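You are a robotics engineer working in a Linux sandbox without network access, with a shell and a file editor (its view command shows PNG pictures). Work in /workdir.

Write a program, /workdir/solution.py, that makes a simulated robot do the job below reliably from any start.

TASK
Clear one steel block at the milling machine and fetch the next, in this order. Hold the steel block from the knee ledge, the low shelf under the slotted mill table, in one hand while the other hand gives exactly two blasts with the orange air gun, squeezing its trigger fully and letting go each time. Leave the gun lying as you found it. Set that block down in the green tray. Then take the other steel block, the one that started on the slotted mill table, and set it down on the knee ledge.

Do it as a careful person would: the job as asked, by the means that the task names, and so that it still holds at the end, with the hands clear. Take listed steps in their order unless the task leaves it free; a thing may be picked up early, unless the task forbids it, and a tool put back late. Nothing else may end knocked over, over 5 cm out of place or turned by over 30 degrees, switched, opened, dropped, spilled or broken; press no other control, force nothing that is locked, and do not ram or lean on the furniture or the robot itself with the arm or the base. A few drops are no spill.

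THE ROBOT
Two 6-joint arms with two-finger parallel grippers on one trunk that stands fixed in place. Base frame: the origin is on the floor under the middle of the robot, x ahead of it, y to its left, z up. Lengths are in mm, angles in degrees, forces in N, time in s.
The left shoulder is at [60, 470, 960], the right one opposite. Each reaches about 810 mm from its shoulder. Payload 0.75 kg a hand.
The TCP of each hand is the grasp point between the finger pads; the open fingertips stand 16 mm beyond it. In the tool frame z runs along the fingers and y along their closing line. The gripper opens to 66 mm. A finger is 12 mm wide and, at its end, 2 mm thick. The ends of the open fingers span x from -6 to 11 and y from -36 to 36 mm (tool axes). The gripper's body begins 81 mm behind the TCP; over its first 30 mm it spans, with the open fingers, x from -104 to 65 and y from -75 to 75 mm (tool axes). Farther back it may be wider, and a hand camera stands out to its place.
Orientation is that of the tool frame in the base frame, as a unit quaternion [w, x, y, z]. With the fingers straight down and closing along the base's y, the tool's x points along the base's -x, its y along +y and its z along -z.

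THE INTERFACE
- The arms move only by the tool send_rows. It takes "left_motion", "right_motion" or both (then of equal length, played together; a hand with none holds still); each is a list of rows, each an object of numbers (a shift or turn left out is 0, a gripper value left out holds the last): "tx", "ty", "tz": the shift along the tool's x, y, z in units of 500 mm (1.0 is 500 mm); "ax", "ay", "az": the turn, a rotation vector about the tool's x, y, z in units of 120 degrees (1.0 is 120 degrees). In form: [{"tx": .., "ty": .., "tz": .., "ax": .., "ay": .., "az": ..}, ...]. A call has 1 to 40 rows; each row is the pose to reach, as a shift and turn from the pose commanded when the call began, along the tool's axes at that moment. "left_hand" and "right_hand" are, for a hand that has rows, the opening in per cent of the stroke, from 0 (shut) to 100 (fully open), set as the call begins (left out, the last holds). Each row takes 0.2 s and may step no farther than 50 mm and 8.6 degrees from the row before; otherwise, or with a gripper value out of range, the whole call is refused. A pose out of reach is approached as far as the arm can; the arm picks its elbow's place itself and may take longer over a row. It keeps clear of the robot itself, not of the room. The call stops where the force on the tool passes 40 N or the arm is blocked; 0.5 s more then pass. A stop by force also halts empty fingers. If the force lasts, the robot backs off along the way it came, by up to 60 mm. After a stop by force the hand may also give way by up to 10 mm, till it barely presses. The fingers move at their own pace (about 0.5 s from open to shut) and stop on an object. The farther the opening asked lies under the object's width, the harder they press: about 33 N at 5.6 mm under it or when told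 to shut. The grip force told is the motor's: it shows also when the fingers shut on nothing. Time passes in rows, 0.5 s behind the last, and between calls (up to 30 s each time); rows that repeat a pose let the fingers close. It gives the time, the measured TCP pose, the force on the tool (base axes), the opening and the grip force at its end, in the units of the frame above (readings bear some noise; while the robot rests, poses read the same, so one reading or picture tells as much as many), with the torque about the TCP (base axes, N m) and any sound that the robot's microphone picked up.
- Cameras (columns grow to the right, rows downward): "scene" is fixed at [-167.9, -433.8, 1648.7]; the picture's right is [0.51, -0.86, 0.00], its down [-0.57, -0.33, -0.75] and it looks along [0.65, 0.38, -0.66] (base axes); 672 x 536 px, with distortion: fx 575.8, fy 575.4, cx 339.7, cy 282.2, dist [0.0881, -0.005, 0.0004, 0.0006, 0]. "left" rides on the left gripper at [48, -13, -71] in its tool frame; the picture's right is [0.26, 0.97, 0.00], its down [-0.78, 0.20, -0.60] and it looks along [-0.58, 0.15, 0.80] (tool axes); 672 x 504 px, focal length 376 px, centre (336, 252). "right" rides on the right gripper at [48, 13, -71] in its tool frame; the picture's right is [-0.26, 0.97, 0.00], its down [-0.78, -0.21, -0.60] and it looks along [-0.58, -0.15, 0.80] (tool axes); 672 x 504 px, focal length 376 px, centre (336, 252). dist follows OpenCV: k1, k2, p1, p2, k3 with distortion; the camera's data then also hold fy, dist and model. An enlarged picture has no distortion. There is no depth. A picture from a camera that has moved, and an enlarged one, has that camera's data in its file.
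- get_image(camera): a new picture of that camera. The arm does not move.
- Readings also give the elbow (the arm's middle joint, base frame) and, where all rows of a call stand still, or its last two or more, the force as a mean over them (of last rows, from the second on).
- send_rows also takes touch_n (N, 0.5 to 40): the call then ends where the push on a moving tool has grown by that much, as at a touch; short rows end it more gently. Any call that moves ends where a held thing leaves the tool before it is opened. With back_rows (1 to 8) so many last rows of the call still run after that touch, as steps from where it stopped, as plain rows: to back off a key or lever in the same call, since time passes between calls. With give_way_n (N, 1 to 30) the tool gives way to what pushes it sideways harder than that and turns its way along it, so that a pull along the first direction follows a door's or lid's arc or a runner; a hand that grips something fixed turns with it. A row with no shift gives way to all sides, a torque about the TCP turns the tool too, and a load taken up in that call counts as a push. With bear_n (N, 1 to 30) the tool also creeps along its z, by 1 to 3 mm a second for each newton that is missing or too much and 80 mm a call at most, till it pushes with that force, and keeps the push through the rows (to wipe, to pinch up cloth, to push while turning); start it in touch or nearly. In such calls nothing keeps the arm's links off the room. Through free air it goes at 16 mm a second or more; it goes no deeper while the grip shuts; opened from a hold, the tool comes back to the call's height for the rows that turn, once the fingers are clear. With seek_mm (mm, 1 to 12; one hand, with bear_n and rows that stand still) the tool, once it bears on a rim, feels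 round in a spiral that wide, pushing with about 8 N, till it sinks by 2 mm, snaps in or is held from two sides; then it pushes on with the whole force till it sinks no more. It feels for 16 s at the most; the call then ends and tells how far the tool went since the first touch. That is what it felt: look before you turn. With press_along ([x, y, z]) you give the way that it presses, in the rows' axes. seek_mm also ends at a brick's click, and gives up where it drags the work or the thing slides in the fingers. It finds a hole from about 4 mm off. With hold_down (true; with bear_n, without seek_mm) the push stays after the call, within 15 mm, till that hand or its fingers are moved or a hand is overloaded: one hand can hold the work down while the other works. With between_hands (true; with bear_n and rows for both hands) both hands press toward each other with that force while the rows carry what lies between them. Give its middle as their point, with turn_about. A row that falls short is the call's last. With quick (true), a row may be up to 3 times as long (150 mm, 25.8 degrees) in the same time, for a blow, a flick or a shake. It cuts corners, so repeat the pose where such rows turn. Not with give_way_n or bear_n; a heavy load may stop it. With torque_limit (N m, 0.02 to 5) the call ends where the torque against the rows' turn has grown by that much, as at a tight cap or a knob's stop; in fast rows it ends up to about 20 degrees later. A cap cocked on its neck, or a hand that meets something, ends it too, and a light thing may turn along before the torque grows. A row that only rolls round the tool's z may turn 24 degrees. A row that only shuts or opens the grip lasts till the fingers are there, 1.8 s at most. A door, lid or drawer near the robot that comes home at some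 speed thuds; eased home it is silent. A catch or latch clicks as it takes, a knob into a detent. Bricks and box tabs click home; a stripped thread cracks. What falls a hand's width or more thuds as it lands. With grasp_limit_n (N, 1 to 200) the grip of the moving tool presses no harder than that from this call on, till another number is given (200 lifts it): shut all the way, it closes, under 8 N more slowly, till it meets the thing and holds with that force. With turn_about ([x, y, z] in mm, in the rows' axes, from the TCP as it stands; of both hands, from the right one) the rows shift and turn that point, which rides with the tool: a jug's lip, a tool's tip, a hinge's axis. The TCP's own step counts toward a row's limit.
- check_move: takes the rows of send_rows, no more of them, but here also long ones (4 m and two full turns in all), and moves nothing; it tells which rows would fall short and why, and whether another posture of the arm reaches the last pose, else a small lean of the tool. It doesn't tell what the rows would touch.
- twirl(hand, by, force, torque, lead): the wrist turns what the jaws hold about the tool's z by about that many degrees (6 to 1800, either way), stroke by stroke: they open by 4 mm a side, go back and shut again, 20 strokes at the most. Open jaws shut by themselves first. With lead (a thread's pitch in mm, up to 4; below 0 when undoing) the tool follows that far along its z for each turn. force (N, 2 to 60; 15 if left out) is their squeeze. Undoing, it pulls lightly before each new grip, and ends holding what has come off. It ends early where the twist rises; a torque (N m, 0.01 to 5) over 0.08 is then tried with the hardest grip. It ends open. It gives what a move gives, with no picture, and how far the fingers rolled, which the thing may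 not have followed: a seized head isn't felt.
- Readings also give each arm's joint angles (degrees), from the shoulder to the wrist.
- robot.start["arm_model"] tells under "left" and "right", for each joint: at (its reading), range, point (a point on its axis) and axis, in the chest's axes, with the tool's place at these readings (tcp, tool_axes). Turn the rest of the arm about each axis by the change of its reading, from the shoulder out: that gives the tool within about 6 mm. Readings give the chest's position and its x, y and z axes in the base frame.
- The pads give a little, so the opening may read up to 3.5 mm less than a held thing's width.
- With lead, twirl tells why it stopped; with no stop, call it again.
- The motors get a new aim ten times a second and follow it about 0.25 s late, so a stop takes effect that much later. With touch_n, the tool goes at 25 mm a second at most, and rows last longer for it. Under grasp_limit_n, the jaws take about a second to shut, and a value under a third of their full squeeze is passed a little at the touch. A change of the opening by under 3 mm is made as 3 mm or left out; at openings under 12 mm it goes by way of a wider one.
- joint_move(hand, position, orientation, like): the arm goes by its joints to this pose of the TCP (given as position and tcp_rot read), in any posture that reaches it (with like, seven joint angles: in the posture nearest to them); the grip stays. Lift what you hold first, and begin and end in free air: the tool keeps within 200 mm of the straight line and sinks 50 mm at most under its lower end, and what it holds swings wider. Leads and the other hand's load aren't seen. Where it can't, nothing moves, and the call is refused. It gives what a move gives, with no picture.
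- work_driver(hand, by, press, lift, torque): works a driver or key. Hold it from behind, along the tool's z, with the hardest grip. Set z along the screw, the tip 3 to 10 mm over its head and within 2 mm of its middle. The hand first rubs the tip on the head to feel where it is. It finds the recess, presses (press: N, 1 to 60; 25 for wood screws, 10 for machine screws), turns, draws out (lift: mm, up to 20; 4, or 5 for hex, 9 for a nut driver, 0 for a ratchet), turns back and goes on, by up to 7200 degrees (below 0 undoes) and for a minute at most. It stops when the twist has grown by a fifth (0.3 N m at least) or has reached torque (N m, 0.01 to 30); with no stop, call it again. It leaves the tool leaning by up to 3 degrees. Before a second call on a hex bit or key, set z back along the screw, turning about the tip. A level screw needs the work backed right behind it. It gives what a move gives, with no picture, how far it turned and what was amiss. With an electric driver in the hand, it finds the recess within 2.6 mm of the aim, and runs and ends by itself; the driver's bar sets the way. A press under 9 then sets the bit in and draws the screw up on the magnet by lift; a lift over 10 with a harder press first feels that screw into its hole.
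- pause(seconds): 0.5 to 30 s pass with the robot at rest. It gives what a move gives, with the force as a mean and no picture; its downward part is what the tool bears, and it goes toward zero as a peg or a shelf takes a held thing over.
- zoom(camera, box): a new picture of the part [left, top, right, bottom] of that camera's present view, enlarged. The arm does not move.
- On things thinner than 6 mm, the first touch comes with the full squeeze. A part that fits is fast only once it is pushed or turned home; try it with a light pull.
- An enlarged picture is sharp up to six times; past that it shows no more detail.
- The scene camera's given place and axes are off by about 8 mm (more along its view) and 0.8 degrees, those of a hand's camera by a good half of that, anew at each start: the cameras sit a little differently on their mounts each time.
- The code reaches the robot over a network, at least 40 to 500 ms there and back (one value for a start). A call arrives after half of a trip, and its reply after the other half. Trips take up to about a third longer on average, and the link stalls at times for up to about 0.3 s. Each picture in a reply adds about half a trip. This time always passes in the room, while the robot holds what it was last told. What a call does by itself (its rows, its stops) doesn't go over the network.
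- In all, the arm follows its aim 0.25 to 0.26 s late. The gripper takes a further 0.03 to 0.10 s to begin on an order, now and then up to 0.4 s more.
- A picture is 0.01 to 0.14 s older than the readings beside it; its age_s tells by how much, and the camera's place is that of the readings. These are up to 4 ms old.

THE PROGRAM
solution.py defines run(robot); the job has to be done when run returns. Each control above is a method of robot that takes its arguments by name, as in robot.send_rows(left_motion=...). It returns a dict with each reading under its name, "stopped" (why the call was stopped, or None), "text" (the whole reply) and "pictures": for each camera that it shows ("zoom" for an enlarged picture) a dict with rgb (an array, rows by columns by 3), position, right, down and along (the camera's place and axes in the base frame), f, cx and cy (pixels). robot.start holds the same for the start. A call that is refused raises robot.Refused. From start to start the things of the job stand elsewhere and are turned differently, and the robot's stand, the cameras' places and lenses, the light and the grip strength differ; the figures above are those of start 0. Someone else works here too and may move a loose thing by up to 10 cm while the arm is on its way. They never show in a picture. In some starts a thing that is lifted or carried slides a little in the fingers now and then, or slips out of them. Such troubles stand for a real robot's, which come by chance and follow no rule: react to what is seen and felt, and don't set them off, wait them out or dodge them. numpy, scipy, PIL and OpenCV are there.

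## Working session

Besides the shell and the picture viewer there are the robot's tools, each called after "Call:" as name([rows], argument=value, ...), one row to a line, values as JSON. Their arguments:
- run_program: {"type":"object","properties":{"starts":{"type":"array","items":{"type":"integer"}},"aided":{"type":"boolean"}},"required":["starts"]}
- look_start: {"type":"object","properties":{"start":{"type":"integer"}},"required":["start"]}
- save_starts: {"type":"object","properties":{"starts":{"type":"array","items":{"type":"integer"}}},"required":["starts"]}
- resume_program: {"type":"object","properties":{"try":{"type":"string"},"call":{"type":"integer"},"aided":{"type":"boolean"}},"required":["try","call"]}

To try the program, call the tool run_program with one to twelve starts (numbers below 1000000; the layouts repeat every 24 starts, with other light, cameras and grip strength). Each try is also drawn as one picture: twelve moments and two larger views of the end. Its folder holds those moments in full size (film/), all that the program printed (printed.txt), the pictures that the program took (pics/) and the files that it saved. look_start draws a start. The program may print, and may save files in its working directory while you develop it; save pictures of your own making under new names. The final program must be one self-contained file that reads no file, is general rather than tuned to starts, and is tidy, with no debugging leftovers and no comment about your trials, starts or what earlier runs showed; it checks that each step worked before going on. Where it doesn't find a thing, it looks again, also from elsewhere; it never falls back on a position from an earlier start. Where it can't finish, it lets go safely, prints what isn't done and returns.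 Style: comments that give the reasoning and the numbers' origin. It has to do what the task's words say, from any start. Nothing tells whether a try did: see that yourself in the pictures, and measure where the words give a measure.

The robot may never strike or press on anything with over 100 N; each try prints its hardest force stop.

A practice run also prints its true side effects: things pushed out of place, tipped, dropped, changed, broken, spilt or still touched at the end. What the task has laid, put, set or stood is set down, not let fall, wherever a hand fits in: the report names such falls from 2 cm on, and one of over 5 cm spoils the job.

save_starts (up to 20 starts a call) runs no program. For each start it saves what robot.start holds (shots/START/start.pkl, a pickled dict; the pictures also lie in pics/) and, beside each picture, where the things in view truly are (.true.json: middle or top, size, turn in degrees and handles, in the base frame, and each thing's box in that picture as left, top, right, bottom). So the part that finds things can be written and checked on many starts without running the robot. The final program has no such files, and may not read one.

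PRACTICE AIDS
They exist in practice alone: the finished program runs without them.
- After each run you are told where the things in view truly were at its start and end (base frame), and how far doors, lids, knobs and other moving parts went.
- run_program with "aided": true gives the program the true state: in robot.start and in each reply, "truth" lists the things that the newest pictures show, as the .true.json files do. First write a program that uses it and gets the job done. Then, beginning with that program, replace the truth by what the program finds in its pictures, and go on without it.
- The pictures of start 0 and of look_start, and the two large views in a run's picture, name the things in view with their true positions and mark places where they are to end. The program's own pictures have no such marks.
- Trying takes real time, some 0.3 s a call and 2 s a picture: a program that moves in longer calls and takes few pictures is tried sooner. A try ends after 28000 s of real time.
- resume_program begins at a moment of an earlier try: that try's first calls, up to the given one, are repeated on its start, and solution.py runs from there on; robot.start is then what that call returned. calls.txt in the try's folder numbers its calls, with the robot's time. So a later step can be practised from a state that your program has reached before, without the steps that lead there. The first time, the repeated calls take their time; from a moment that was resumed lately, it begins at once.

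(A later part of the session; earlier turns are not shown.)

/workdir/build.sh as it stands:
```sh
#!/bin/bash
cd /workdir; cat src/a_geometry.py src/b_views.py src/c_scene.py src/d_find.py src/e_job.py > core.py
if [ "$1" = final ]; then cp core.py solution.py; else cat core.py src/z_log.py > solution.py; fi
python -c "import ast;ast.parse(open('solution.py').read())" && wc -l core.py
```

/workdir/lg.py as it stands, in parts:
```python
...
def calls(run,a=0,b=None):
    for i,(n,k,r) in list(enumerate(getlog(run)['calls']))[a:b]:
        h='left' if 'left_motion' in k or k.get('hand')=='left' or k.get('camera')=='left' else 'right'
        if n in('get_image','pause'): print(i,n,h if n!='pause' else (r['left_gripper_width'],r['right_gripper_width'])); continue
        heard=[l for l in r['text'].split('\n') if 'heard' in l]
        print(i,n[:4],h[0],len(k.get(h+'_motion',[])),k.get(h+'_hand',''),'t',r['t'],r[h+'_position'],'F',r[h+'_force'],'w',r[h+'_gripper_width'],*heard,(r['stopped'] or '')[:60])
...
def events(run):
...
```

```bash
cd /workdir; cat src/b_views.py src/c_scene.py; cat src/z_log.py; cat my/z_after2.py; ls runs | tail -20
```

```text
# ------------------------------------------------------------------- pictures and calibration

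class View:
    """A picture from a hand camera, with the camera's pose and the picture's SIFT features."""

    def __init__(self, arm):
        picture = arm.robot.get_image(camera=arm.side)['pictures'][arm.side]
        self.side, self.reading, self.rgb = arm.side, arm.reading, np.asarray(picture['rgb'])
        # OpenCV puts pixel centres on whole numbers, the camera's data half a pixel farther.
        self.K = np.array([[picture['f'], 0, picture['cx'] - 0.5],
                           [0, picture['f'], picture['cy'] - 0.5], [0, 0, 1]])
        axes = np.column_stack([picture[name] for name in ('right', 'down', 'along')])
        self.camera = pose(picture['position'], Rotation.from_matrix(axes).as_matrix())
        self.mount = np.linalg.inv(forward(arm.side, arm.reading)) @ self.camera

        # What rides with the hand is blanked out; the rim covers the mount's error of 3 mm.
        riders = [finger_corners(arm.opening, sign) for sign in (-1, 1)]
        if arm.load is not None:
            riders.append(apply(arm.load, shell((-24, 24), (-24, 24), (-22, 22), 48)))
        hidden = np.zeros(self.rgb.shape[:2], np.uint8)
        for corners in riders:
            outline = self.pixels(apply(self.camera @ np.linalg.inv(self.mount), corners))
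            cv2.fillConvexPoly(hidden, cv2.convexHull(outline.astype(np.int32)), 1)
        self.free = 1 - cv2.dilate(hidden, np.ones((25, 25), np.uint8))

        # The machine is dark, so the shadows are lifted and weak features are let in.
        grey = (255 * (cv2.cvtColor(self.rgb, cv2.COLOR_RGB2GRAY) / 255) ** 0.6).astype(np.uint8)
        sift = cv2.SIFT_create(nfeatures=1500, contrastThreshold=0.015)
        keys, found = sift.detectAndCompute(grey, self.free)
        found = np.zeros((0, 128), np.float32) if found is None else found
        spots = np.array([key.pt for key in keys]).reshape(-1, 2) - 0.25  # SIFT's own bias
        self.rays = np.c_[spots, np.ones(len(spots))] @ np.linalg.inv(self.K).T
        self.features = np.sqrt(found / np.maximum(found.sum(1, keepdims=True), 1))

    def pixels(self, points):
        seen = apply(np.linalg.inv(self.camera), points) @ self.K.T
        return seen[..., :2] / np.maximum(seen[..., 2:], 1)

    def corrected(self, error):
        """The camera's pose for six joint offsets and six errors of its mount."""
        return forward(self.side, self.reading + error[:6]) @ self.mount @ nudge(error[6:])

    def shared_rays(self, other):
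        """Rays of up to 60 features that both pictures show (mutual best, with Lowe's ratio)."""
        if min(len(self.rays), len(other.rays)) < 20:
            return None
        unlike = 2 - 2 * self.features @ other.features.T
        mine, theirs = np.arange(len(unlike)), unlike.argmin(1)
        mutual, best = unlike.argmin(0)[theirs] == mine, unlike[mine, theirs]
        unlike[mine, theirs] = 4
        good = np.flatnonzero(mutual & (best < 0.8 ** 2 * unlike.min(1)))
        if len(good) < 15:
            return None
        good = good[np.linspace(0, len(good) - 1, min(60, len(good))).astype(int)]
        return self.rays[good], other.rays[theirs[good]]


class Calibration:
    """Finds the errors of the joints and camera mounts that make all pictures agree.

    The readings are off by degrees, which is centimetres at the ledge. But two rays to the same
    feature must meet, and the arms' known links give the scale, so no marker is needed.
    """

    # Spreads to expect. The six joint offsets add up to the 2 to 6 degrees by which a hand may be
    # off, and the mount's turn and shift to the 0.4 degrees and 5 mm given for a hand camera.
    # The flex is what changes from picture to picture: about a third of a pixel.
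    ARM = np.array([0.6, 0.6, 0.6, 1.5, 1.5, 2.2, 0.25, 0.25, 0.25, 3, 3, 3])
    FLEX = np.array([0.05, 0.05, 0.05, 0.4, 0.4, 0.4])

    def __init__(self):
        self.views, self.pairs = [], []
        self.state = np.zeros(24)  # left arm, right arm, then each picture, in units of the spreads

    def columns(self, side):
        return slice(0, 12) if side == 'left' else slice(12, 24)

    def error(self, side):
        return self.state[self.columns(side)] * self.ARM

    def add(self, view):
        for index, other in enumerate(self.views):
            rays = view.shared_rays(other)
            if rays is not None:
                self.pairs.append((len(self.views), index, *rays))
        self.views.append(view)
        self.state = np.r_[self.state, np.zeros(6)]

    def place_cameras(self):
        for view, flex in zip(self.views, self.state[24:].reshape(-1, 6)):
            view.camera = view.corrected(self.error(view.side)) @ nudge(flex * self.FLEX)

    def slopes(self, index):
        """How each unknown turns (in radians) and shifts one camera, in base axes."""
        view = self.views[index]
        error = self.error(view.side)
        here, local = view.corrected(error), np.zeros((6, len(self.state)))
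        local[:, self.columns(view.side)] = np.transpose(
            [difference(here, view.corrected(error + change)) for change in np.diag(self.ARM)])
        local[:, 24 + 6 * index:30 + 6 * index] = np.diag(self.FLEX)
        return np.vstack([here[:3, :3] @ np.radians(local[:3]), here[:3, :3] @ local[3:]])

    def refine(self, scales):
        """Gauss-Newton steps on the rays' misses in pixels; misses beyond the scale fade out.

        Returns how many pairs of rays then meet within a pixel.
        """
        slopes = [self.slopes(index) for index in range(len(self.views))]
        for scale in scales:
            self.place_cameras()
            normal, gradient, meeting = np.eye(len(self.state)), self.state.copy(), 0
            for i, j, rays_i, rays_j in self.pairs:
                A, B = self.views[i].camera, self.views[j].camera
                a, b, base = rays_i @ A[:3, :3].T, rays_j @ B[:3, :3].T, B[:3, 3] - A[:3, 3]
                if np.linalg.norm(base) < 20:  # too near each other to tell anything
                    continue
                ta, tb, ab = np.cross(base, a), np.cross(base, b), np.cross(a, b)
                to_pixels = self.views[i].K[0, 0] / np.sqrt((ta ** 2 + tb ** 2).sum(1))
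                miss = to_pixels * (ta * b).sum(1)
                J = to_pixels[:, None] * (np.c_[np.cross(tb, a), -ab] @ slopes[i]
                                          + np.c_[np.cross(b, ta), ab] @ slopes[j])
                weight = 1 / (max(scale, 1) * (1 + (miss / scale) ** 2)) ** 2
                normal += J.T @ (J * weight[:, None])
                gradient += J.T @ (weight * miss)
                meeting += (np.abs(miss) < 1).sum()
            self.state -= np.linalg.solve(normal, gradient)
        self.place_cameras()
        return meeting


# ----------------------------------------------------------------------------------- the scene

# The shapes below were measured in calibrated pictures; where they stand is found by sight.
# The machine's axes: origin on the floor under the middle of the ledge's front edge, x into the
# machine. The table overhangs most of the ledge, so hands have to come in from the front.
LEDGE_Z, TABLE_Z = 728, 940
LEDGE_END, TABLE_FRONT = 170, 97
WAY_FRONT = 88  # the bright slideway at the back of the ledge
WAY_OUTLINE = [[(WAY_FRONT, -142), (142, -142), (142, 124), (WAY_FRONT, 124)]]
PLATE = ((163, 310), (-68, 95), (TABLE_Z, 962))
MACHINE = [((0, 390), (-LEDGE_END, LEDGE_END), (400, LEDGE_Z)),  # knee
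           ((TABLE_FRONT, 400), (-486, 514), (882, TABLE_Z)),    # table
           ((132, 390), (-272, 266), (LEDGE_Z, 882)),            # saddle
           ((103, 140), (84, 163), (804, 828)),                  # table lock
           ((72, 140), (-211, -185), (782, 848)),                # saddle lock
           ((92, 140), (232, 272), (735, 790)),                  # air valve
           ((-120, 0), (-80, 88), (560, 727)),                   # cross handwheel
           ((110, 300), (514, 640), (780, 965)),                 # left handwheel
           PLATE,                                                # fixture plate
           ((290, 335), (-100, -45), (TABLE_Z, 982)),            # its right clamp, which lies
           ((311, 356), (-168, -100), (TABLE_Z, 982)),           # aslant,
           ((311, 333), (-128, -106), (TABLE_Z, 1022)),          # and that clamp's stud
           ((285, 355), (90, 170), (TABLE_Z, 1022)),             # its left clamp
           ((100, 460), (-425, -382), (TABLE_Z, 968)),           # the file at the table's end
           ((197, 353), (-74, 82), (1100, 1330)),                # spindle with its cutter
           ((250, 300), (-21, 29), (1035, 1100)),                # and the cutter's stem
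           ((95, 550), (-160, 170), (1320, 1800)),               # head
           ((400, 800), (-130, 140), (700, 1800))]               # column
STAND = ((-400, 177), (-700, 700), (780, 833))  # the robot's own, in the base frame

BLOCK_SIDE, BLOCK_HEIGHT = 42, 36  # a block's pose is that of its middle

# The tray's axes: origin under its middle, y along its long side.
TRAY_RIM, TRAY_FLOOR = 28, 4
TRAY_OUTLINE = [[(-100, -130), (100, -130), (100, 130), (-100, 130)]]
TRAY = [((x - 5, x + 5), (-130, 130), (0, TRAY_RIM)) for x in (-95, 95)] + \
       [((-100, 100), (y - 5, y + 5), (0, TRAY_RIM)) for y in (-125, 125)]

# The gun's axes: origin on the ledge between the trigger's end and the back of the handle,
# y toward the nozzle. Its orange outline is that of the body and of the trigger.
GUN_HEIGHT, NOZZLE = 22, (-5, 191)
GUN_OUTLINE = [[(-26, 86), (-4, 86), (-7, 38), (17, -39), (13, -48), (-1, -52), (-11, -44),
                (-34, 15), (-29, 78)],
               [(-4, 63), (15, 35), (29, -4), (23, -6), (7, 31), (-5, 52)]]
GUN = [((-34, 10), (-52, 86), (0, GUN_HEIGHT)),  # body
       ((10, 29), (-52, 45), (0, 17)),           # trigger
       ((-20, -1), (86, 192), (0, 14)),          # tube
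       ((0, 22), (-90, -52), (0, 16))]           # hose coupling

FIRST, SECOND = 'block from the ledge', 'block from the table'
AIR_GUN, GREEN_TRAY = 'air gun', 'green tray'
BLOCK = [((-21, 21), (-21, 21), (-18, 18))]
SHAPES = {FIRST: BLOCK, SECOND: BLOCK, AIR_GUN: GUN, GREEN_TRAY: TRAY}


# ---------------------------------------------------------------------------------- clear ways

AMPLE, SCANT = 20, 5  # free room that is safe (paths are kept to about 10 mm) and the least taken


def outline_points(side, q, hand_points):
    """Points on an arm and on what its hand carries."""
    frames = links(side, q)
    return np.vstack([apply(T, part) for T, part in zip(frames, (*LINKS, hand_points))])


class Room:
    """Tells for joint angles how far an arm stays from boxes and from the other arm."""

    def __init__(self, side, boxes, other_arm, opening, load, close):
        self.side, self.other_arm = side, cKDTree(other_arm)
        limits = np.array([box for _, box in boxes], float)
        frames = np.array([np.linalg.inv(T @ pose(middle))
                           for (T, _), middle in zip(boxes, limits.mean(2))])
        self.into_boxes = frames[:, :3].transpose(2, 1, 0).reshape(4, -1)
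        self.halves = (limits[:, :, 1] - limits[:, :, 0]).T / 2

        tips, roots = [], []
        for sign in (-1, 1):
            corners = finger_corners(opening, sign)
            for share in np.linspace(0, 1.6, 9):  # beyond their wedges the fingers run straight
                ring = corners[:4] + min(share, 1) * (corners[4:] - corners[:4])
                ring[:, 2] = 16 - 61 * share
                (tips if share < 0.5 else roots).append(ring)
        if load is not None:  # without the block's foot, which has to touch down
            tips.append(apply(load, shell((-21, 21), (-21, 21), (-10, 18), 14)))
        self.points = np.vstack([GRIPPER, *roots, *tips])
        # In slow work close to things, each mm at the fingertips counts threefold.
        self.weights = np.ones(sum(map(len, LINKS)) + len(self.points))
        self.weights[-sum(map(len, tips)):] = 3 if close else 1

    def __call__(self, q):
        points = outline_points(self.side, q, self.points)
        local = points @ self.into_boxes[:3] + self.into_boxes[3]
        out = np.abs(local.reshape(len(points), 3, -1)) - self.halves
        distance = np.sqrt((np.maximum(out, 0) ** 2).sum(1)) + np.minimum(out.max(1), 0)
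        # The points lie some 12 mm apart, so two outlines may be nearer than their points.
        to_arm = self.other_arm.query(points, distance_upper_bound=80)[0].min() - 6
        # A stretched elbow or wrist is avoided like a lack of room, from 63 and 25 degrees down.
        elbow = np.interp(q[2], (LOWEST[2], 55, 63, 103), (SCANT, SCANT + 2, AMPLE, 3 * AMPLE))
        return min((distance.min(1) * self.weights).min(), to_arm, elbow, q[4] - 5)

    def along(self, path):
        return -math.inf if path is None else min(map(self, path))

    def route(self, start, goal, by_ways, risk=None):
        """Cost and legs of the best way between two poses, past any of the by-ways, or None.

        An empty hand swings its joints. A load goes along straight lines, which keep it level,
        and the risk of each place adds to the cost. This is an A* search that works a leg out
        only once it has become the most promising.
        """
        stops = [(T, solve(self.side, T, limits=False)) for T in (start, goal)]
        least = min(SCANT, *(self(q) - 1 for _, q in stops))
        stops += [(T, q) for T, q in ((T, solve(self.side, T)) for T in by_ways)
                  if q is not None and self(q) > 2 * SCANT]
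        spots = np.array([np.r_[T[:3, 3] / STEP_MM, q / STEP_DEG] for T, q in stops])
        rows = np.abs(spots[:, None] - spots).max(2) + 3  # a halt takes as long as three rows
        queue, reached = [(0, 0, 0, 0, [])], {}
        while queue:
            bound, cost, there, here, legs = heapq.heappop(queue)
            if there in reached:
                continue
            if legs is None:
                (A, a), (B, b) = stops[here], stops[there]
                leg = trace(self.side, [A, B]) if risk else swing(self.side, a, b)
                if not leg or self(leg[len(leg) // 2]) < least:  # most legs fail in their middle
                    continue
                rooms = np.array([self(q) for q in leg])
                if rooms.min() >= least:
                    # A row with just ample room costs as much as eight rows of detour.
                    more = 8 * (np.maximum(2 - rooms / AMPLE, 0) ** 3).sum()
                    if risk:
                        more += risk(np.linspace(A[:3, 3], B[:3, 3], len(leg) + 1)[1:]).sum()
                    legs = reached[here] + [leg]
                    heapq.heappush(queue, (bound + more, cost + more, there, here, legs))
            elif there == 1:
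                return cost, legs
            else:
                reached[there] = legs
                for onward, total in enumerate(cost + rows[there]):
                    heapq.heappush(queue, (total + rows[onward, 1], total, onward, there, None))
        return None




import pickle, traceback
class Spy:
    def __init__(s,robot):
        s.r=robot; s.start=robot.start; s.Refused=robot.Refused; s.truth={}; s.calls=[]; s.note(robot.start); s.truth0=dict(s.truth)
    def note(s,r):
        for t in r.get('truth') or []:
            if 'centre' in t or t['name']=='mill knee ledge': s.truth[t['name']]=t
    def __getattr__(s,name):
        def f(**k):
            r=getattr(s.r,name)(**k); s.note(r); s.calls.append((name,k,{a:b for a,b in r.items() if a!='pictures'})); return r
        return f
EV=[]
def _wrap(name):
    f=globals()[name]
    def g(*a,**k):
        r=f(*a,**k); EV.append((name,len(Logged.spy.calls),a[0] if isinstance(a[0],str) else '',float(r[0]),r[1],dict(Logged.spy.truth))); return r
    globals()[name]=g
for _n in ('find_machine','find_coloured','find_block'): _wrap(_n)
class Logged(Job):
    def look(s,arm):
        v=super().look(arm); v.truth=dict(s.robot.truth); v.call=len(s.robot.calls); v.opening=arm.opening; v.load=arm.load; v.first=v.camera; s.views.append(v); return v
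    def calibrate(s,scales):
        m=super().calibrate(scales); s.cal.append((len(s.robot.calls),m,s.calibration.state[:24].copy())); return m
def run(robot):
    spy=Spy(robot); Logged.spy=spy; j=Logged(spy); j.views=[]; j.cal=[]
    try: j.work()
    except Exception: print(traceback.format_exc()[-700:])
    pickle.dump(dict(views=[{k:x for k,x in v.__dict__.items() if k not in('features','rays','free')} for v in j.views],calls=spy.calls,cal=j.cal,ev=EV,truth0=spy.truth0,machine=j.machine),open('log.pkl','wb'))

class After(Logged):
    def survey(s):
        super().survey(); s.blasts=2; s.gun_as_found=s.places[AIR_GUN]
        s.missing={FIRST:s.tray_spot()}; s.fallen[FIRST]=s.tray_spot()+(60,0,0)
    def blow_off(s): pass
    def deliver(s,arm,name,spot):
        if name==FIRST: super().deliver(arm,name,spot)
    def set_down(s,arm,spot):
        super().set_down(arm,spot); print('set',spot.round(),{k[-5:]:round(math.degrees(math.atan2(v[1],v[0]))) for k,v in s.tops.items()})
def run(robot):
    spy=Spy(robot); Logged.spy=spy; j=After(spy); j.views=[]; j.cal=[]
    j.work()
    pickle.dump(dict(views=[{k:x for k,x in v.__dict__.items() if k not in('features','rays','free')} for v in j.views],calls=spy.calls,cal=j.cal,ev=EV,truth0=spy.truth0,machine=j.machine),open('log.pkl','wb'))
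024_start7
025_start1
025_start12
025_start16
026_start400
026_start401
026_start402
026_start403
026_start404
026_start405
026_start406
026_start407
026_start408
026_start409
026_start410
026_start411
027_start403
028_start403
029_start403
030_start403
```

```bash
cd /workdir; cat lg.py; cat runs/030_start403/printed.txt; ls runs/030_start403 runs/030_start403/*| head -60; tail -120 runs/030_start403/calls.txt | cut -c1-220
```

```text
import pickle,sys
from dev import *
exec(open('core.py').read())
def getlog(run): return pickle.load(open(f'runs/{run}/log.pkl','rb'))
def show(run,out,sel=None,cols=6,scale=0.45):
    L=getlog(run); ims=[]
    for k,v in enumerate(L['views']):
        if sel is not None and k not in sel: continue
        im=Image.fromarray((255*(v['rgb']/255.)**0.75).astype(np.uint8)); ImageDraw.Draw(im).text((5,5),str(k),fill='yellow',font_size=40); ims.append(im)
    montage(ims,cols,out,scale)
def calls(run,a=0,b=None):
    for i,(n,k,r) in list(enumerate(getlog(run)['calls']))[a:b]:
        h='left' if 'left_motion' in k or k.get('hand')=='left' or k.get('camera')=='left' else 'right'
        if n in('get_image','pause'): print(i,n,h if n!='pause' else (r['left_gripper_width'],r['right_gripper_width'])); continue
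        heard=[l for l in r['text'].split('\n') if 'heard' in l]
        print(i,n[:4],h[0],len(k.get(h+'_motion',[])),k.get(h+'_hand',''),'t',r['t'],r[h+'_position'],'F',r[h+'_force'],'w',r[h+'_gripper_width'],*heard,(r['stopped'] or '')[:60])
def joints(run):
    cmd={}; last={}; out=[]
    for i,(n,k,r) in enumerate(getlog(run)['calls']):
        if n=='get_image': continue
        h='left' if 'left_motion' in k or k.get('hand')=='left' else 'right'
        if n=='joint_move': cmd[h]=pose(k['position'],Rotation.from_quat(np.roll(k['orientation'],-1)).as_matrix())
        elif n=='send_rows':
            w=k[h+'_motion'][-1]; cmd[h]=cmd[h]@nudge(np.array([w[a] for a in ('ax','ay','az','tx','ty','tz')])*np.repeat([120,500],3))
        else: continue
        T=pose(r[h+'_position'],Rotation.from_quat(np.roll(r[h+'_tcp_rot'],-1)).as_matrix())
        if r['stopped']: cmd[h]=T
        q=np.delete(r[h+'_joint angles'],2)*SIGNS[h]; qc=solve(h,cmd[h])
        if qc is not None and h in last: out.append((i,h,q,q-last[h],q-qc,r[h+'_finger_force']>10,gap(T,forward(h,q))))
        last[h]=q
    return out
def views(run):
    out=[]
    for d in getlog(run)['views']:
        v=View.__new__(View); v.__dict__.update(d)
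        if not hasattr(v,'free'):
            riders=[finger_corners(v.opening,s) for s in (-1,1)]
            if v.load is not None: riders.append(apply(v.load,shell((-24,24),(-24,24),(-22,22),48)))
            hidden=np.zeros(v.rgb.shape[:2],np.uint8)
            for c in riders: cv2.fillConvexPoly(hidden,cv2.convexHull(v.pixels(apply(v.camera@np.linalg.inv(v.mount),c)).astype(np.int32)),1)
            v.free=1-cv2.dilate(hidden,np.ones((25,25),np.uint8))
        out.append(v)
    return out
def events(run):
    L=getlog(run)
    for n,c,name,q,T,truth in L['ev']:
        near=''
        if n=='find_block':
            ts=[t for k,t in truth.items() if 'block' in k]
            if ts:
                t=min(ts,key=lambda t:np.linalg.norm(np.array(t['centre'])-T[:3,3])); near=f"err {(T[:3,3]-t['centre']).round(1)} {(yaw_of(T)-t['yaw']+45)%90-45:.1f}"
        print(' ',c,n[5:],name,round(q,2),T[:3,3].round(1),round(yaw_of(T),1),near)
the left hand has no clear grasp for the block from the ledge
the left hand has no clear grasp for the block from the ledge
the left hand has no clear grasp for the block from the ledge
the right hand has no clear grasp for the block from the ledge
the left hand has no clear grasp for the block from the ledge
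the left hand has no clear grasp for the block from the ledge
the left hand has no clear grasp for the block from the ledge
the right hand has no clear grasp for the block from the ledge
the left hand has no clear grasp for the block from the ledge
set [545. 210. 962.] {'ledge': -168}
the left arm stopped in row 2 (left hand): the held thing left the tool; the commanded pose is now the measured one
the block from the ledge is not in the left hand
the left arm stopped in row 2 (left hand): the held thing left the tool; the commanded pose is now the measured one
the block from the ledge is not in the left hand
Not done: setting the block from the ledge in the tray; setting the block from the table on the ledge; making sure that the air gun lies as it was found
runs/030_start403/calls.txt
runs/030_start403/film.png
runs/030_start403/log.pkl
runs/030_start403/printed.txt
runs/030_start403/solution.py

runs/030_start403:
calls.txt
film
film.png
log.pkl
pics
printed.txt
solution.py

runs/030_start403/film:
00_560s.png
01_621s.png
02_654s.png
03_735s.png
04_826s.png
05_891s.png
06_989s.png
07_1047s.png
08_1160s.png
09_1310s.png
10_1380s.png
11_1488s.png

runs/030_start403/pics:
225_right.json
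225_right.png
227_right.json
227_right.png
229_right.json
229_right.png
231_right.json
231_right.png
233_right.json
233_right.png
236_right.json
236_right.png
239_left.json
239_left.png
241_left.json
241_left.png
243_left.json
243_left.png
245_left.json
245_left.png
247_left.json
247_left.png
249_left.json
249_left.png
254_left.json
254_left.png
260_left.json
260_left.png
262_left.json
262_left.png
226 737.1 s send_rows
227 768.4 s pause
228 769.6 s pause
229 776.9 s send_rows
230 778.4 s send_rows
231 779.8 s pause
232 781.0 s pause
233 782.0 s send_rows
234 783.0 s send_rows
235 817.0 s send_rows
236 817.2 s get_image
237 826.2 s send_rows
238 826.5 s get_image
239 857.8 s pause
240 859.1 s pause
241 860.1 s send_rows
242 891.3 s pause
243 892.5 s pause
244 899.8 s send_rows
245 900.7 s send_rows
246 902.1 s pause
247 903.4 s pause
248 904.3 s send_rows
249 905.3 s send_rows
250 939.3 s send_rows
251 939.5 s get_image
252 948.6 s send_rows
253 948.9 s get_image
254 980.2 s send_rows
255 982.9 s send_rows
256 983.1 s get_image
257 985.4 s send_rows
258 987.4 s send_rows
259 989.1 s send_rows
260 990.4 s pause
261 991.8 s send_rows
262 992.9 s send_rows
263 994.2 s pause
264 997.5 s send_rows
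265 997.7 s get_image
266 999.4 s send_rows
267 1000.3 s send_rows
268 1001.3 s send_rows
269 1002.3 s send_rows
270 1003.2 s send_rows
271 1004.2 s send_rows
272 1005.2 s send_rows
273 1006.4 s pause
274 1007.4 s send_rows
275 1009.6 s send_rows
276 1010.6 s send_rows
277 1010.9 s get_image
278 1013.2 s send_rows
279 1046.8 s send_rows
280 1055.6 s send_rows
281 1057.4 s send_rows
282 1057.7 s get_image
283 1062.8 s send_rows
284 1063.0 s get_image
285 1094.3 s send_rows
286 1097.6 s send_rows
287 1097.8 s get_image
288 1102.4 s send_rows
289 1102.7 s get_image
290 1136.5 s send_rows
291 1136.8 s get_image
292 1160.5 s send_rows
293 1168.2 s send_rows
294 1174.0 s send_rows
295 1175.8 s send_rows
296 1176.1 s get_image
297 1184.2 s send_rows
298 1184.5 s get_image
299 1215.7 s send_rows
300 1219.6 s send_rows
301 1219.9 s get_image
302 1229.2 s send_rows
303 1229.5 s get_image
304 1268.4 s send_rows
305 1269.5 s send_rows
306 1269.8 s get_image
307 1278.7 s send_rows
308 1279.0 s get_image
309 1310.2 s send_rows
310 1318.1 s send_rows
311 1318.3 s get_image
312 1326.9 s send_rows
313 1327.2 s get_image
314 1366.0 s send_rows
315 1372.1 s send_rows
316 1373.8 s send_rows
317 1374.0 s get_image
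318 1376.8 s send_rows
319 1378.8 s send_rows
320 1380.4 s send_rows
321 1381.7 s pause
322 1383.0 s send_rows
323 1385.0 s send_rows
324 1386.2 s pause
325 1387.5 s pause
326 1388.7 s send_rows
327 1394.5 s send_rows
328 1394.8 s get_image
329 1424.1 s send_rows
330 1424.4 s get_image
331 1429.8 s send_rows
332 1430.1 s get_image
333 1459.6 s send_rows
334 1462.9 s send_rows
335 1463.4 s get_image
336 1466.6 s send_rows
337 1468.4 s send_rows
338 1470.0 s send_rows
339 1471.3 s pause
340 1472.7 s send_rows
341 1474.4 s send_rows
342 1475.7 s pause
343 1476.9 s pause
344 1486.0 s send_rows
345 1487.6 s send_rows
```

```bash
cd /workdir; diff <(sed -n '1,1374p' runs/030_start403/solution.py) core.py | head -30; OMP_NUM_THREADS=1 python -c "
from lg import *
events('030_start403')
calls('030_start403',120)
" | cut -c1-200
```

```text
  32 machine  0.64 [340. -70.   0.] 1.0 
  32 coloured air gun 0.67 [ 402.2 -182.8  728. ] -5.0 
  32 coloured green tray 0.68 [545.2 209.6 940. ] 1.0 
  35 block  0.44 [547.4 213.1 962. ] -19.5 err [-6.6  7.1 -3. ] 1.5
  35 block  0.71 [545.2 212.8 965. ] 70.5 err [-8.8  6.8  0. ] 1.5
  39 block  0.29 [548.7 213.7 962. ] -108.0 err [-5.3  7.7 -3. ] 3.0
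  39 block  0.54 [540.4 211.3 965. ] -108.0 err [-13.6   5.3   0. ] 3.0
  41 block  0.44 [548.  211.9 962. ] -18.0 err [-6.   5.9 -3. ] 3.0
  41 block  0.71 [545.8 211.5 965. ] 70.5 err [-8.2  5.5  0. ] 1.5
  54 block  0.33 [549.3 212.4 962. ] -109.5 err [-4.7  6.4 -3. ] 1.5
  54 block  0.54 [540.1 210.4 965. ] -106.5 err [-13.9   4.4   0. ] 4.5
  56 block  0.42 [548.  211.7 962. ] -19.5 err [-6.   5.7 -3. ] 1.5
  56 block  0.7 [545.5 210.6 965. ] 70.5 err [-8.5  4.6  0. ] 1.5
  69 block  0.32 [550.3 212.1 962. ] -109.5 err [-3.7  6.1 -3. ] 1.5
  69 block  0.55 [541.1 210.  965. ] -108.0 err [-12.9   4.    0. ] 3.0
  71 block  0.43 [547.7 210.7 962. ] -22.5 err [-6.3  4.7 -3. ] -1.5
  71 block  0.71 [545.5 210.6 965. ] 69.0 err [-8.5  4.6  0. ] 0.0
  74 block  0.37 [547.7 210.8 962. ] -111.0 err [-6.3  4.8 -3. ] -0.0
  74 block  0.66 [546.4 210.2 965. ] -111.0 err [-7.6  4.2  0. ] -0.0
  83 coloured green tray 0.1 [557.2 209.8 940. ] 1.0 
  95 block  0.38 [542.5 205.9 962. ] -166.5 err [-9.5  1.9 -3. ] 1.5
  95 block  0.63 [546.2 207.7 965. ] -168.0 err [-5.8  3.7  0. ] -0.0
  100 block  0.34 [543.5 206.1 962. ] -169.5 err [-8.5  2.1 -3. ] -1.5
  100 block  0.51 [537.7 204.8 965. ] 102.0 err [-14.3   0.8   0. ] -0.0
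  102 block  0.43 [542.5 205.9 962. ] 10.5 err [-9.5  1.9 -3. ] -1.5
  102 block  0.79 [544.3 207.3 965. ] 12.0 err [-7.7  3.3  0. ] 0.0
  105 block  0.35 [541.6 205.7 962. ] -168.0 err [-10.4   1.7  -3. ] 0.0
  105 block  0.55 [541.2 207.6 965. ] -163.5 err [-10.8   3.6   0. ] 4.5
  107 block  0.41 [542.5 205.9 962. ] 10.5 err [-9.5  1.9 -3. ] -1.5
  107 block  0.82 [544.3 207.3 965. ] 12.0 err [-7.7  3.3  0. ] 0.0
  109 block  0.38 [542.5 205.9 962. ] -166.5 err [-9.5  1.9 -3. ] 1.5
  109 block  0.56 [537.9 203.9 965. ] 103.5 err [-14.1  -0.1   0. ] 1.5
  114 block  0.27 [549.5 206.7 962. ] 100.5 err [-2.5  2.7 -3. ] -1.5
  114 block  0.41 [541.8 213.  965. ] 13.5 err [-10.2   9.    0. ] 1.5
  116 block  0.43 [544.5 206.3 962. ] 12.0 err [-7.5  2.3 -3. ] 0.0
  116 block  0.8 [544.3 207.3 965. ] 12.0 err [-7.7  3.3  0. ] 0.0
  119 block  0.38 [542.5 205.9 962. ] -168.0 err [-9.5  1.9 -3. ] 0.0
  119 block  0.54 [537.9 203.9 965. ] 102.0 err [-14.1  -0.1   0. ] 0.0
  121 block  0.42 [545.5 206.5 962. ] 13.5 err [-6.5  2.5 -3. ] 1.5
  121 block  0.83 [544.3 207.3 965. ] 12.0 err [-7.7  3.3  0. ] 0.0
  124 block  0.41 [549.3 206.8 962. ] -172.5 err [-2.7  2.8 -3. ] -4.5
  124 block  0.5 [538.4 205.6 965. ] -175.5 err [-13.6   1.6   0. ] -7.5
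  126 block  0.35 [544.4 206.3 962. ] 7.5 err [-7.6  2.3 -3. ] -4.5
  126 block  0.74 [545.1 208.5 965. ] 10.5 err [-6.9  4.5  0. ] -1.5
  129 block  0.44 [551.3 207.6 962. ] -172.5 err [-0.7  3.6 -3. ] -4.5
  129 block  0.51 [540.7 204.6 965. ] 100.5 err [-11.3   0.6   0. ] -1.5
  131 block  0.35 [543.5 206.1 962. ] 9.0 err [-8.5  2.1 -3. ] -3.0
  131 block  0.74 [545.1 208.5 965. ] 12.0 err [-6.9  4.5  0. ] 0.0
  135 block  0.4 [544.7 205.3 962. ] -168.0 err [-7.3  1.3 -3. ] 0.0
  135 block  0.64 [543.5 206.1 965. ] -168.0 err [-8.5  2.1  0. ] 0.0
  146 block  0.41 [542.2 206.9 962. ] 10.5 err [-9.8  2.9 -3. ] -0.5
  146 block  0.78 [544.  208.3 965. ] 9.0 err [-8.   4.3  0. ] -2.0
  148 block  0.34 [549.2 207.1 962. ] -169.5 err [-2.8  3.1 -3. ] -0.5
  148 block  0.55 [541.1 206.8 965. ] -169.5 err [-10.9   2.8   0. ] -0.5
  150 block  0.41 [544.4 206.3 962. ] 10.5 err [-7.6  2.3 -3. ] -0.5
  150 block  0.81 [544.  208.3 965. ] 9.0 err [-8.   4.3  0. ] -2.0
  153 block  0.36 [542.3 206.1 962. ] -166.5 err [-9.7  2.1 -3. ] 2.5
  153 block  0.56 [540.8 208.5 965. ] -165.0 err [-11.2   4.5   0. ] 4.0
120 get_image left
121 send l 40  t 1268.4 [508.0, 209.7, 1019.6] F [-5.0, 3.4, 2.2] w 65.9 
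122 send l 2  t 1269.5 [508.3, 209.2, 1018.1] F [-6.6, 3.9, 1.1] w 65.9 
123 get_image left
124 send l 33  t 1278.7 [480.9, 271.6, 1170.4] F [4.4, -2.1, -3.0] w 65.9 
125 get_image left
126 send l 1 84.84848484848484 t 1310.2 [479.4, 272.1, 1177.8] F [1.5, -1.8, -2.4] w 56.0 
127 send l 31  t 1318.1 [509.0, 196.9, 1016.1] F [-12.1, 10.9, -4.4] w 56.0 
128 get_image left
129 send l 31  t 1326.9 [481.2, 273.7, 1168.5] F [13.6, -4.9, 7.0] w 56.0 
130 get_image left
131 send l 40  t 1366.0 [468.4, 230.3, 1067.1] F [1.1, 0.2, 4.5] w 56.0 
132 send l 26  t 1372.1 [458.4, 197.1, 1040.5] F [0.3, 0.0, 3.7] w 56.0 
133 send l 5  t 1373.8 [504.4, 196.5, 1018.9] F [-11.4, 8.9, -2.7] w 56.0 
134 get_image left
135 send l 2  t 1376.8 [512.9, 196.7, 1006.8] F [-9.1, 6.7, 0.5] w 56.0 
136 send l 6  t 1378.8 [536.3, 202.1, 974.3] F [-11.9, 7.7, -0.1] w 56.0 
137 send l 1 0.0 t 1380.4 [537.6, 201.7, 974.3] F [-11.7, 11.0, -0.5] w 41.8 
138 pause (41.8, 55.8)
139 send l 3  t 1383.0 [536.3, 202.4, 985.1] F [1.2, -1.8, -14.2] w 41.8 
140 send l 2  t 1385.0 [537.9, 203.0, 1010.7] F [-0.7, 1.3, -1.5] w 0.0 stopped in row 2 (left hand): the held thing left the tool; 
141 pause (0.0, 55.8)
142 pause (0.0, 55.8)
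143 send l 1 84.84848484848484 t 1388.7 [538.1, 203.2, 1010.9] F [1.0, -0.9, 1.6] w 55.6 
144 send l 25  t 1394.5 [450.0, 234.3, 1184.8] F [10.6, -8.7, 6.5] w 55.6 
145 get_image left
146 send l 14  t 1424.1 [494.3, 200.4, 1005.6] F [2.2, -1.4, 5.7] w 55.6 
147 get_image left
148 send l 14  t 1429.8 [456.0, 230.0, 1160.8] F [1.1, -2.0, -8.3] w 55.6 
149 get_image left
150 send l 1 100.0 t 1459.6 [455.1, 232.2, 1167.5] F [2.7, -1.9, -0.9] w 65.7 
151 send l 12  t 1462.9 [494.0, 213.0, 1008.8] F [1.0, -2.1, 6.6] w 65.7 
152 get_image left
153 send l 2  t 1466.6 [502.3, 208.1, 999.3] F [-8.1, 10.2, -1.2] w 65.7 
154 send l 5  t 1468.4 [533.4, 210.0, 974.6] F [-10.7, 7.7, 0.1] w 65.7 
155 send l 1 0.0 t 1470.0 [534.8, 209.2, 974.8] F [-9.5, 7.1, 0.5] w 41.8 
156 pause (41.8, 55.8)
157 send l 3  t 1472.7 [531.9, 207.0, 986.1] F [3.0, -0.3, -13.6] w 41.8 
158 send l 2  t 1474.4 [534.7, 207.5, 1011.8] F [-0.3, 1.4, 1.0] w 0.0 stopped in row 2 (left hand): the held thing left the tool; 
159 pause (0.0, 55.8)
160 pause (0.0, 55.8)
161 send l 40  t 1486.0 [317.2, 407.0, 1138.5] F [9.0, -3.7, 5.0] w 0.0 
162 send l 4  t 1487.6 [300.0, 406.9, 1145.6] F [8.3, -2.6, 4.3] w 0.0 
```

```bash
cd /workdir; ./build.sh; cp -r src my/src_v7; cp core.py my/solution_v7.py; awk 'length>100' core.py | wc -l
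```

```text
1374 core.py
0
```

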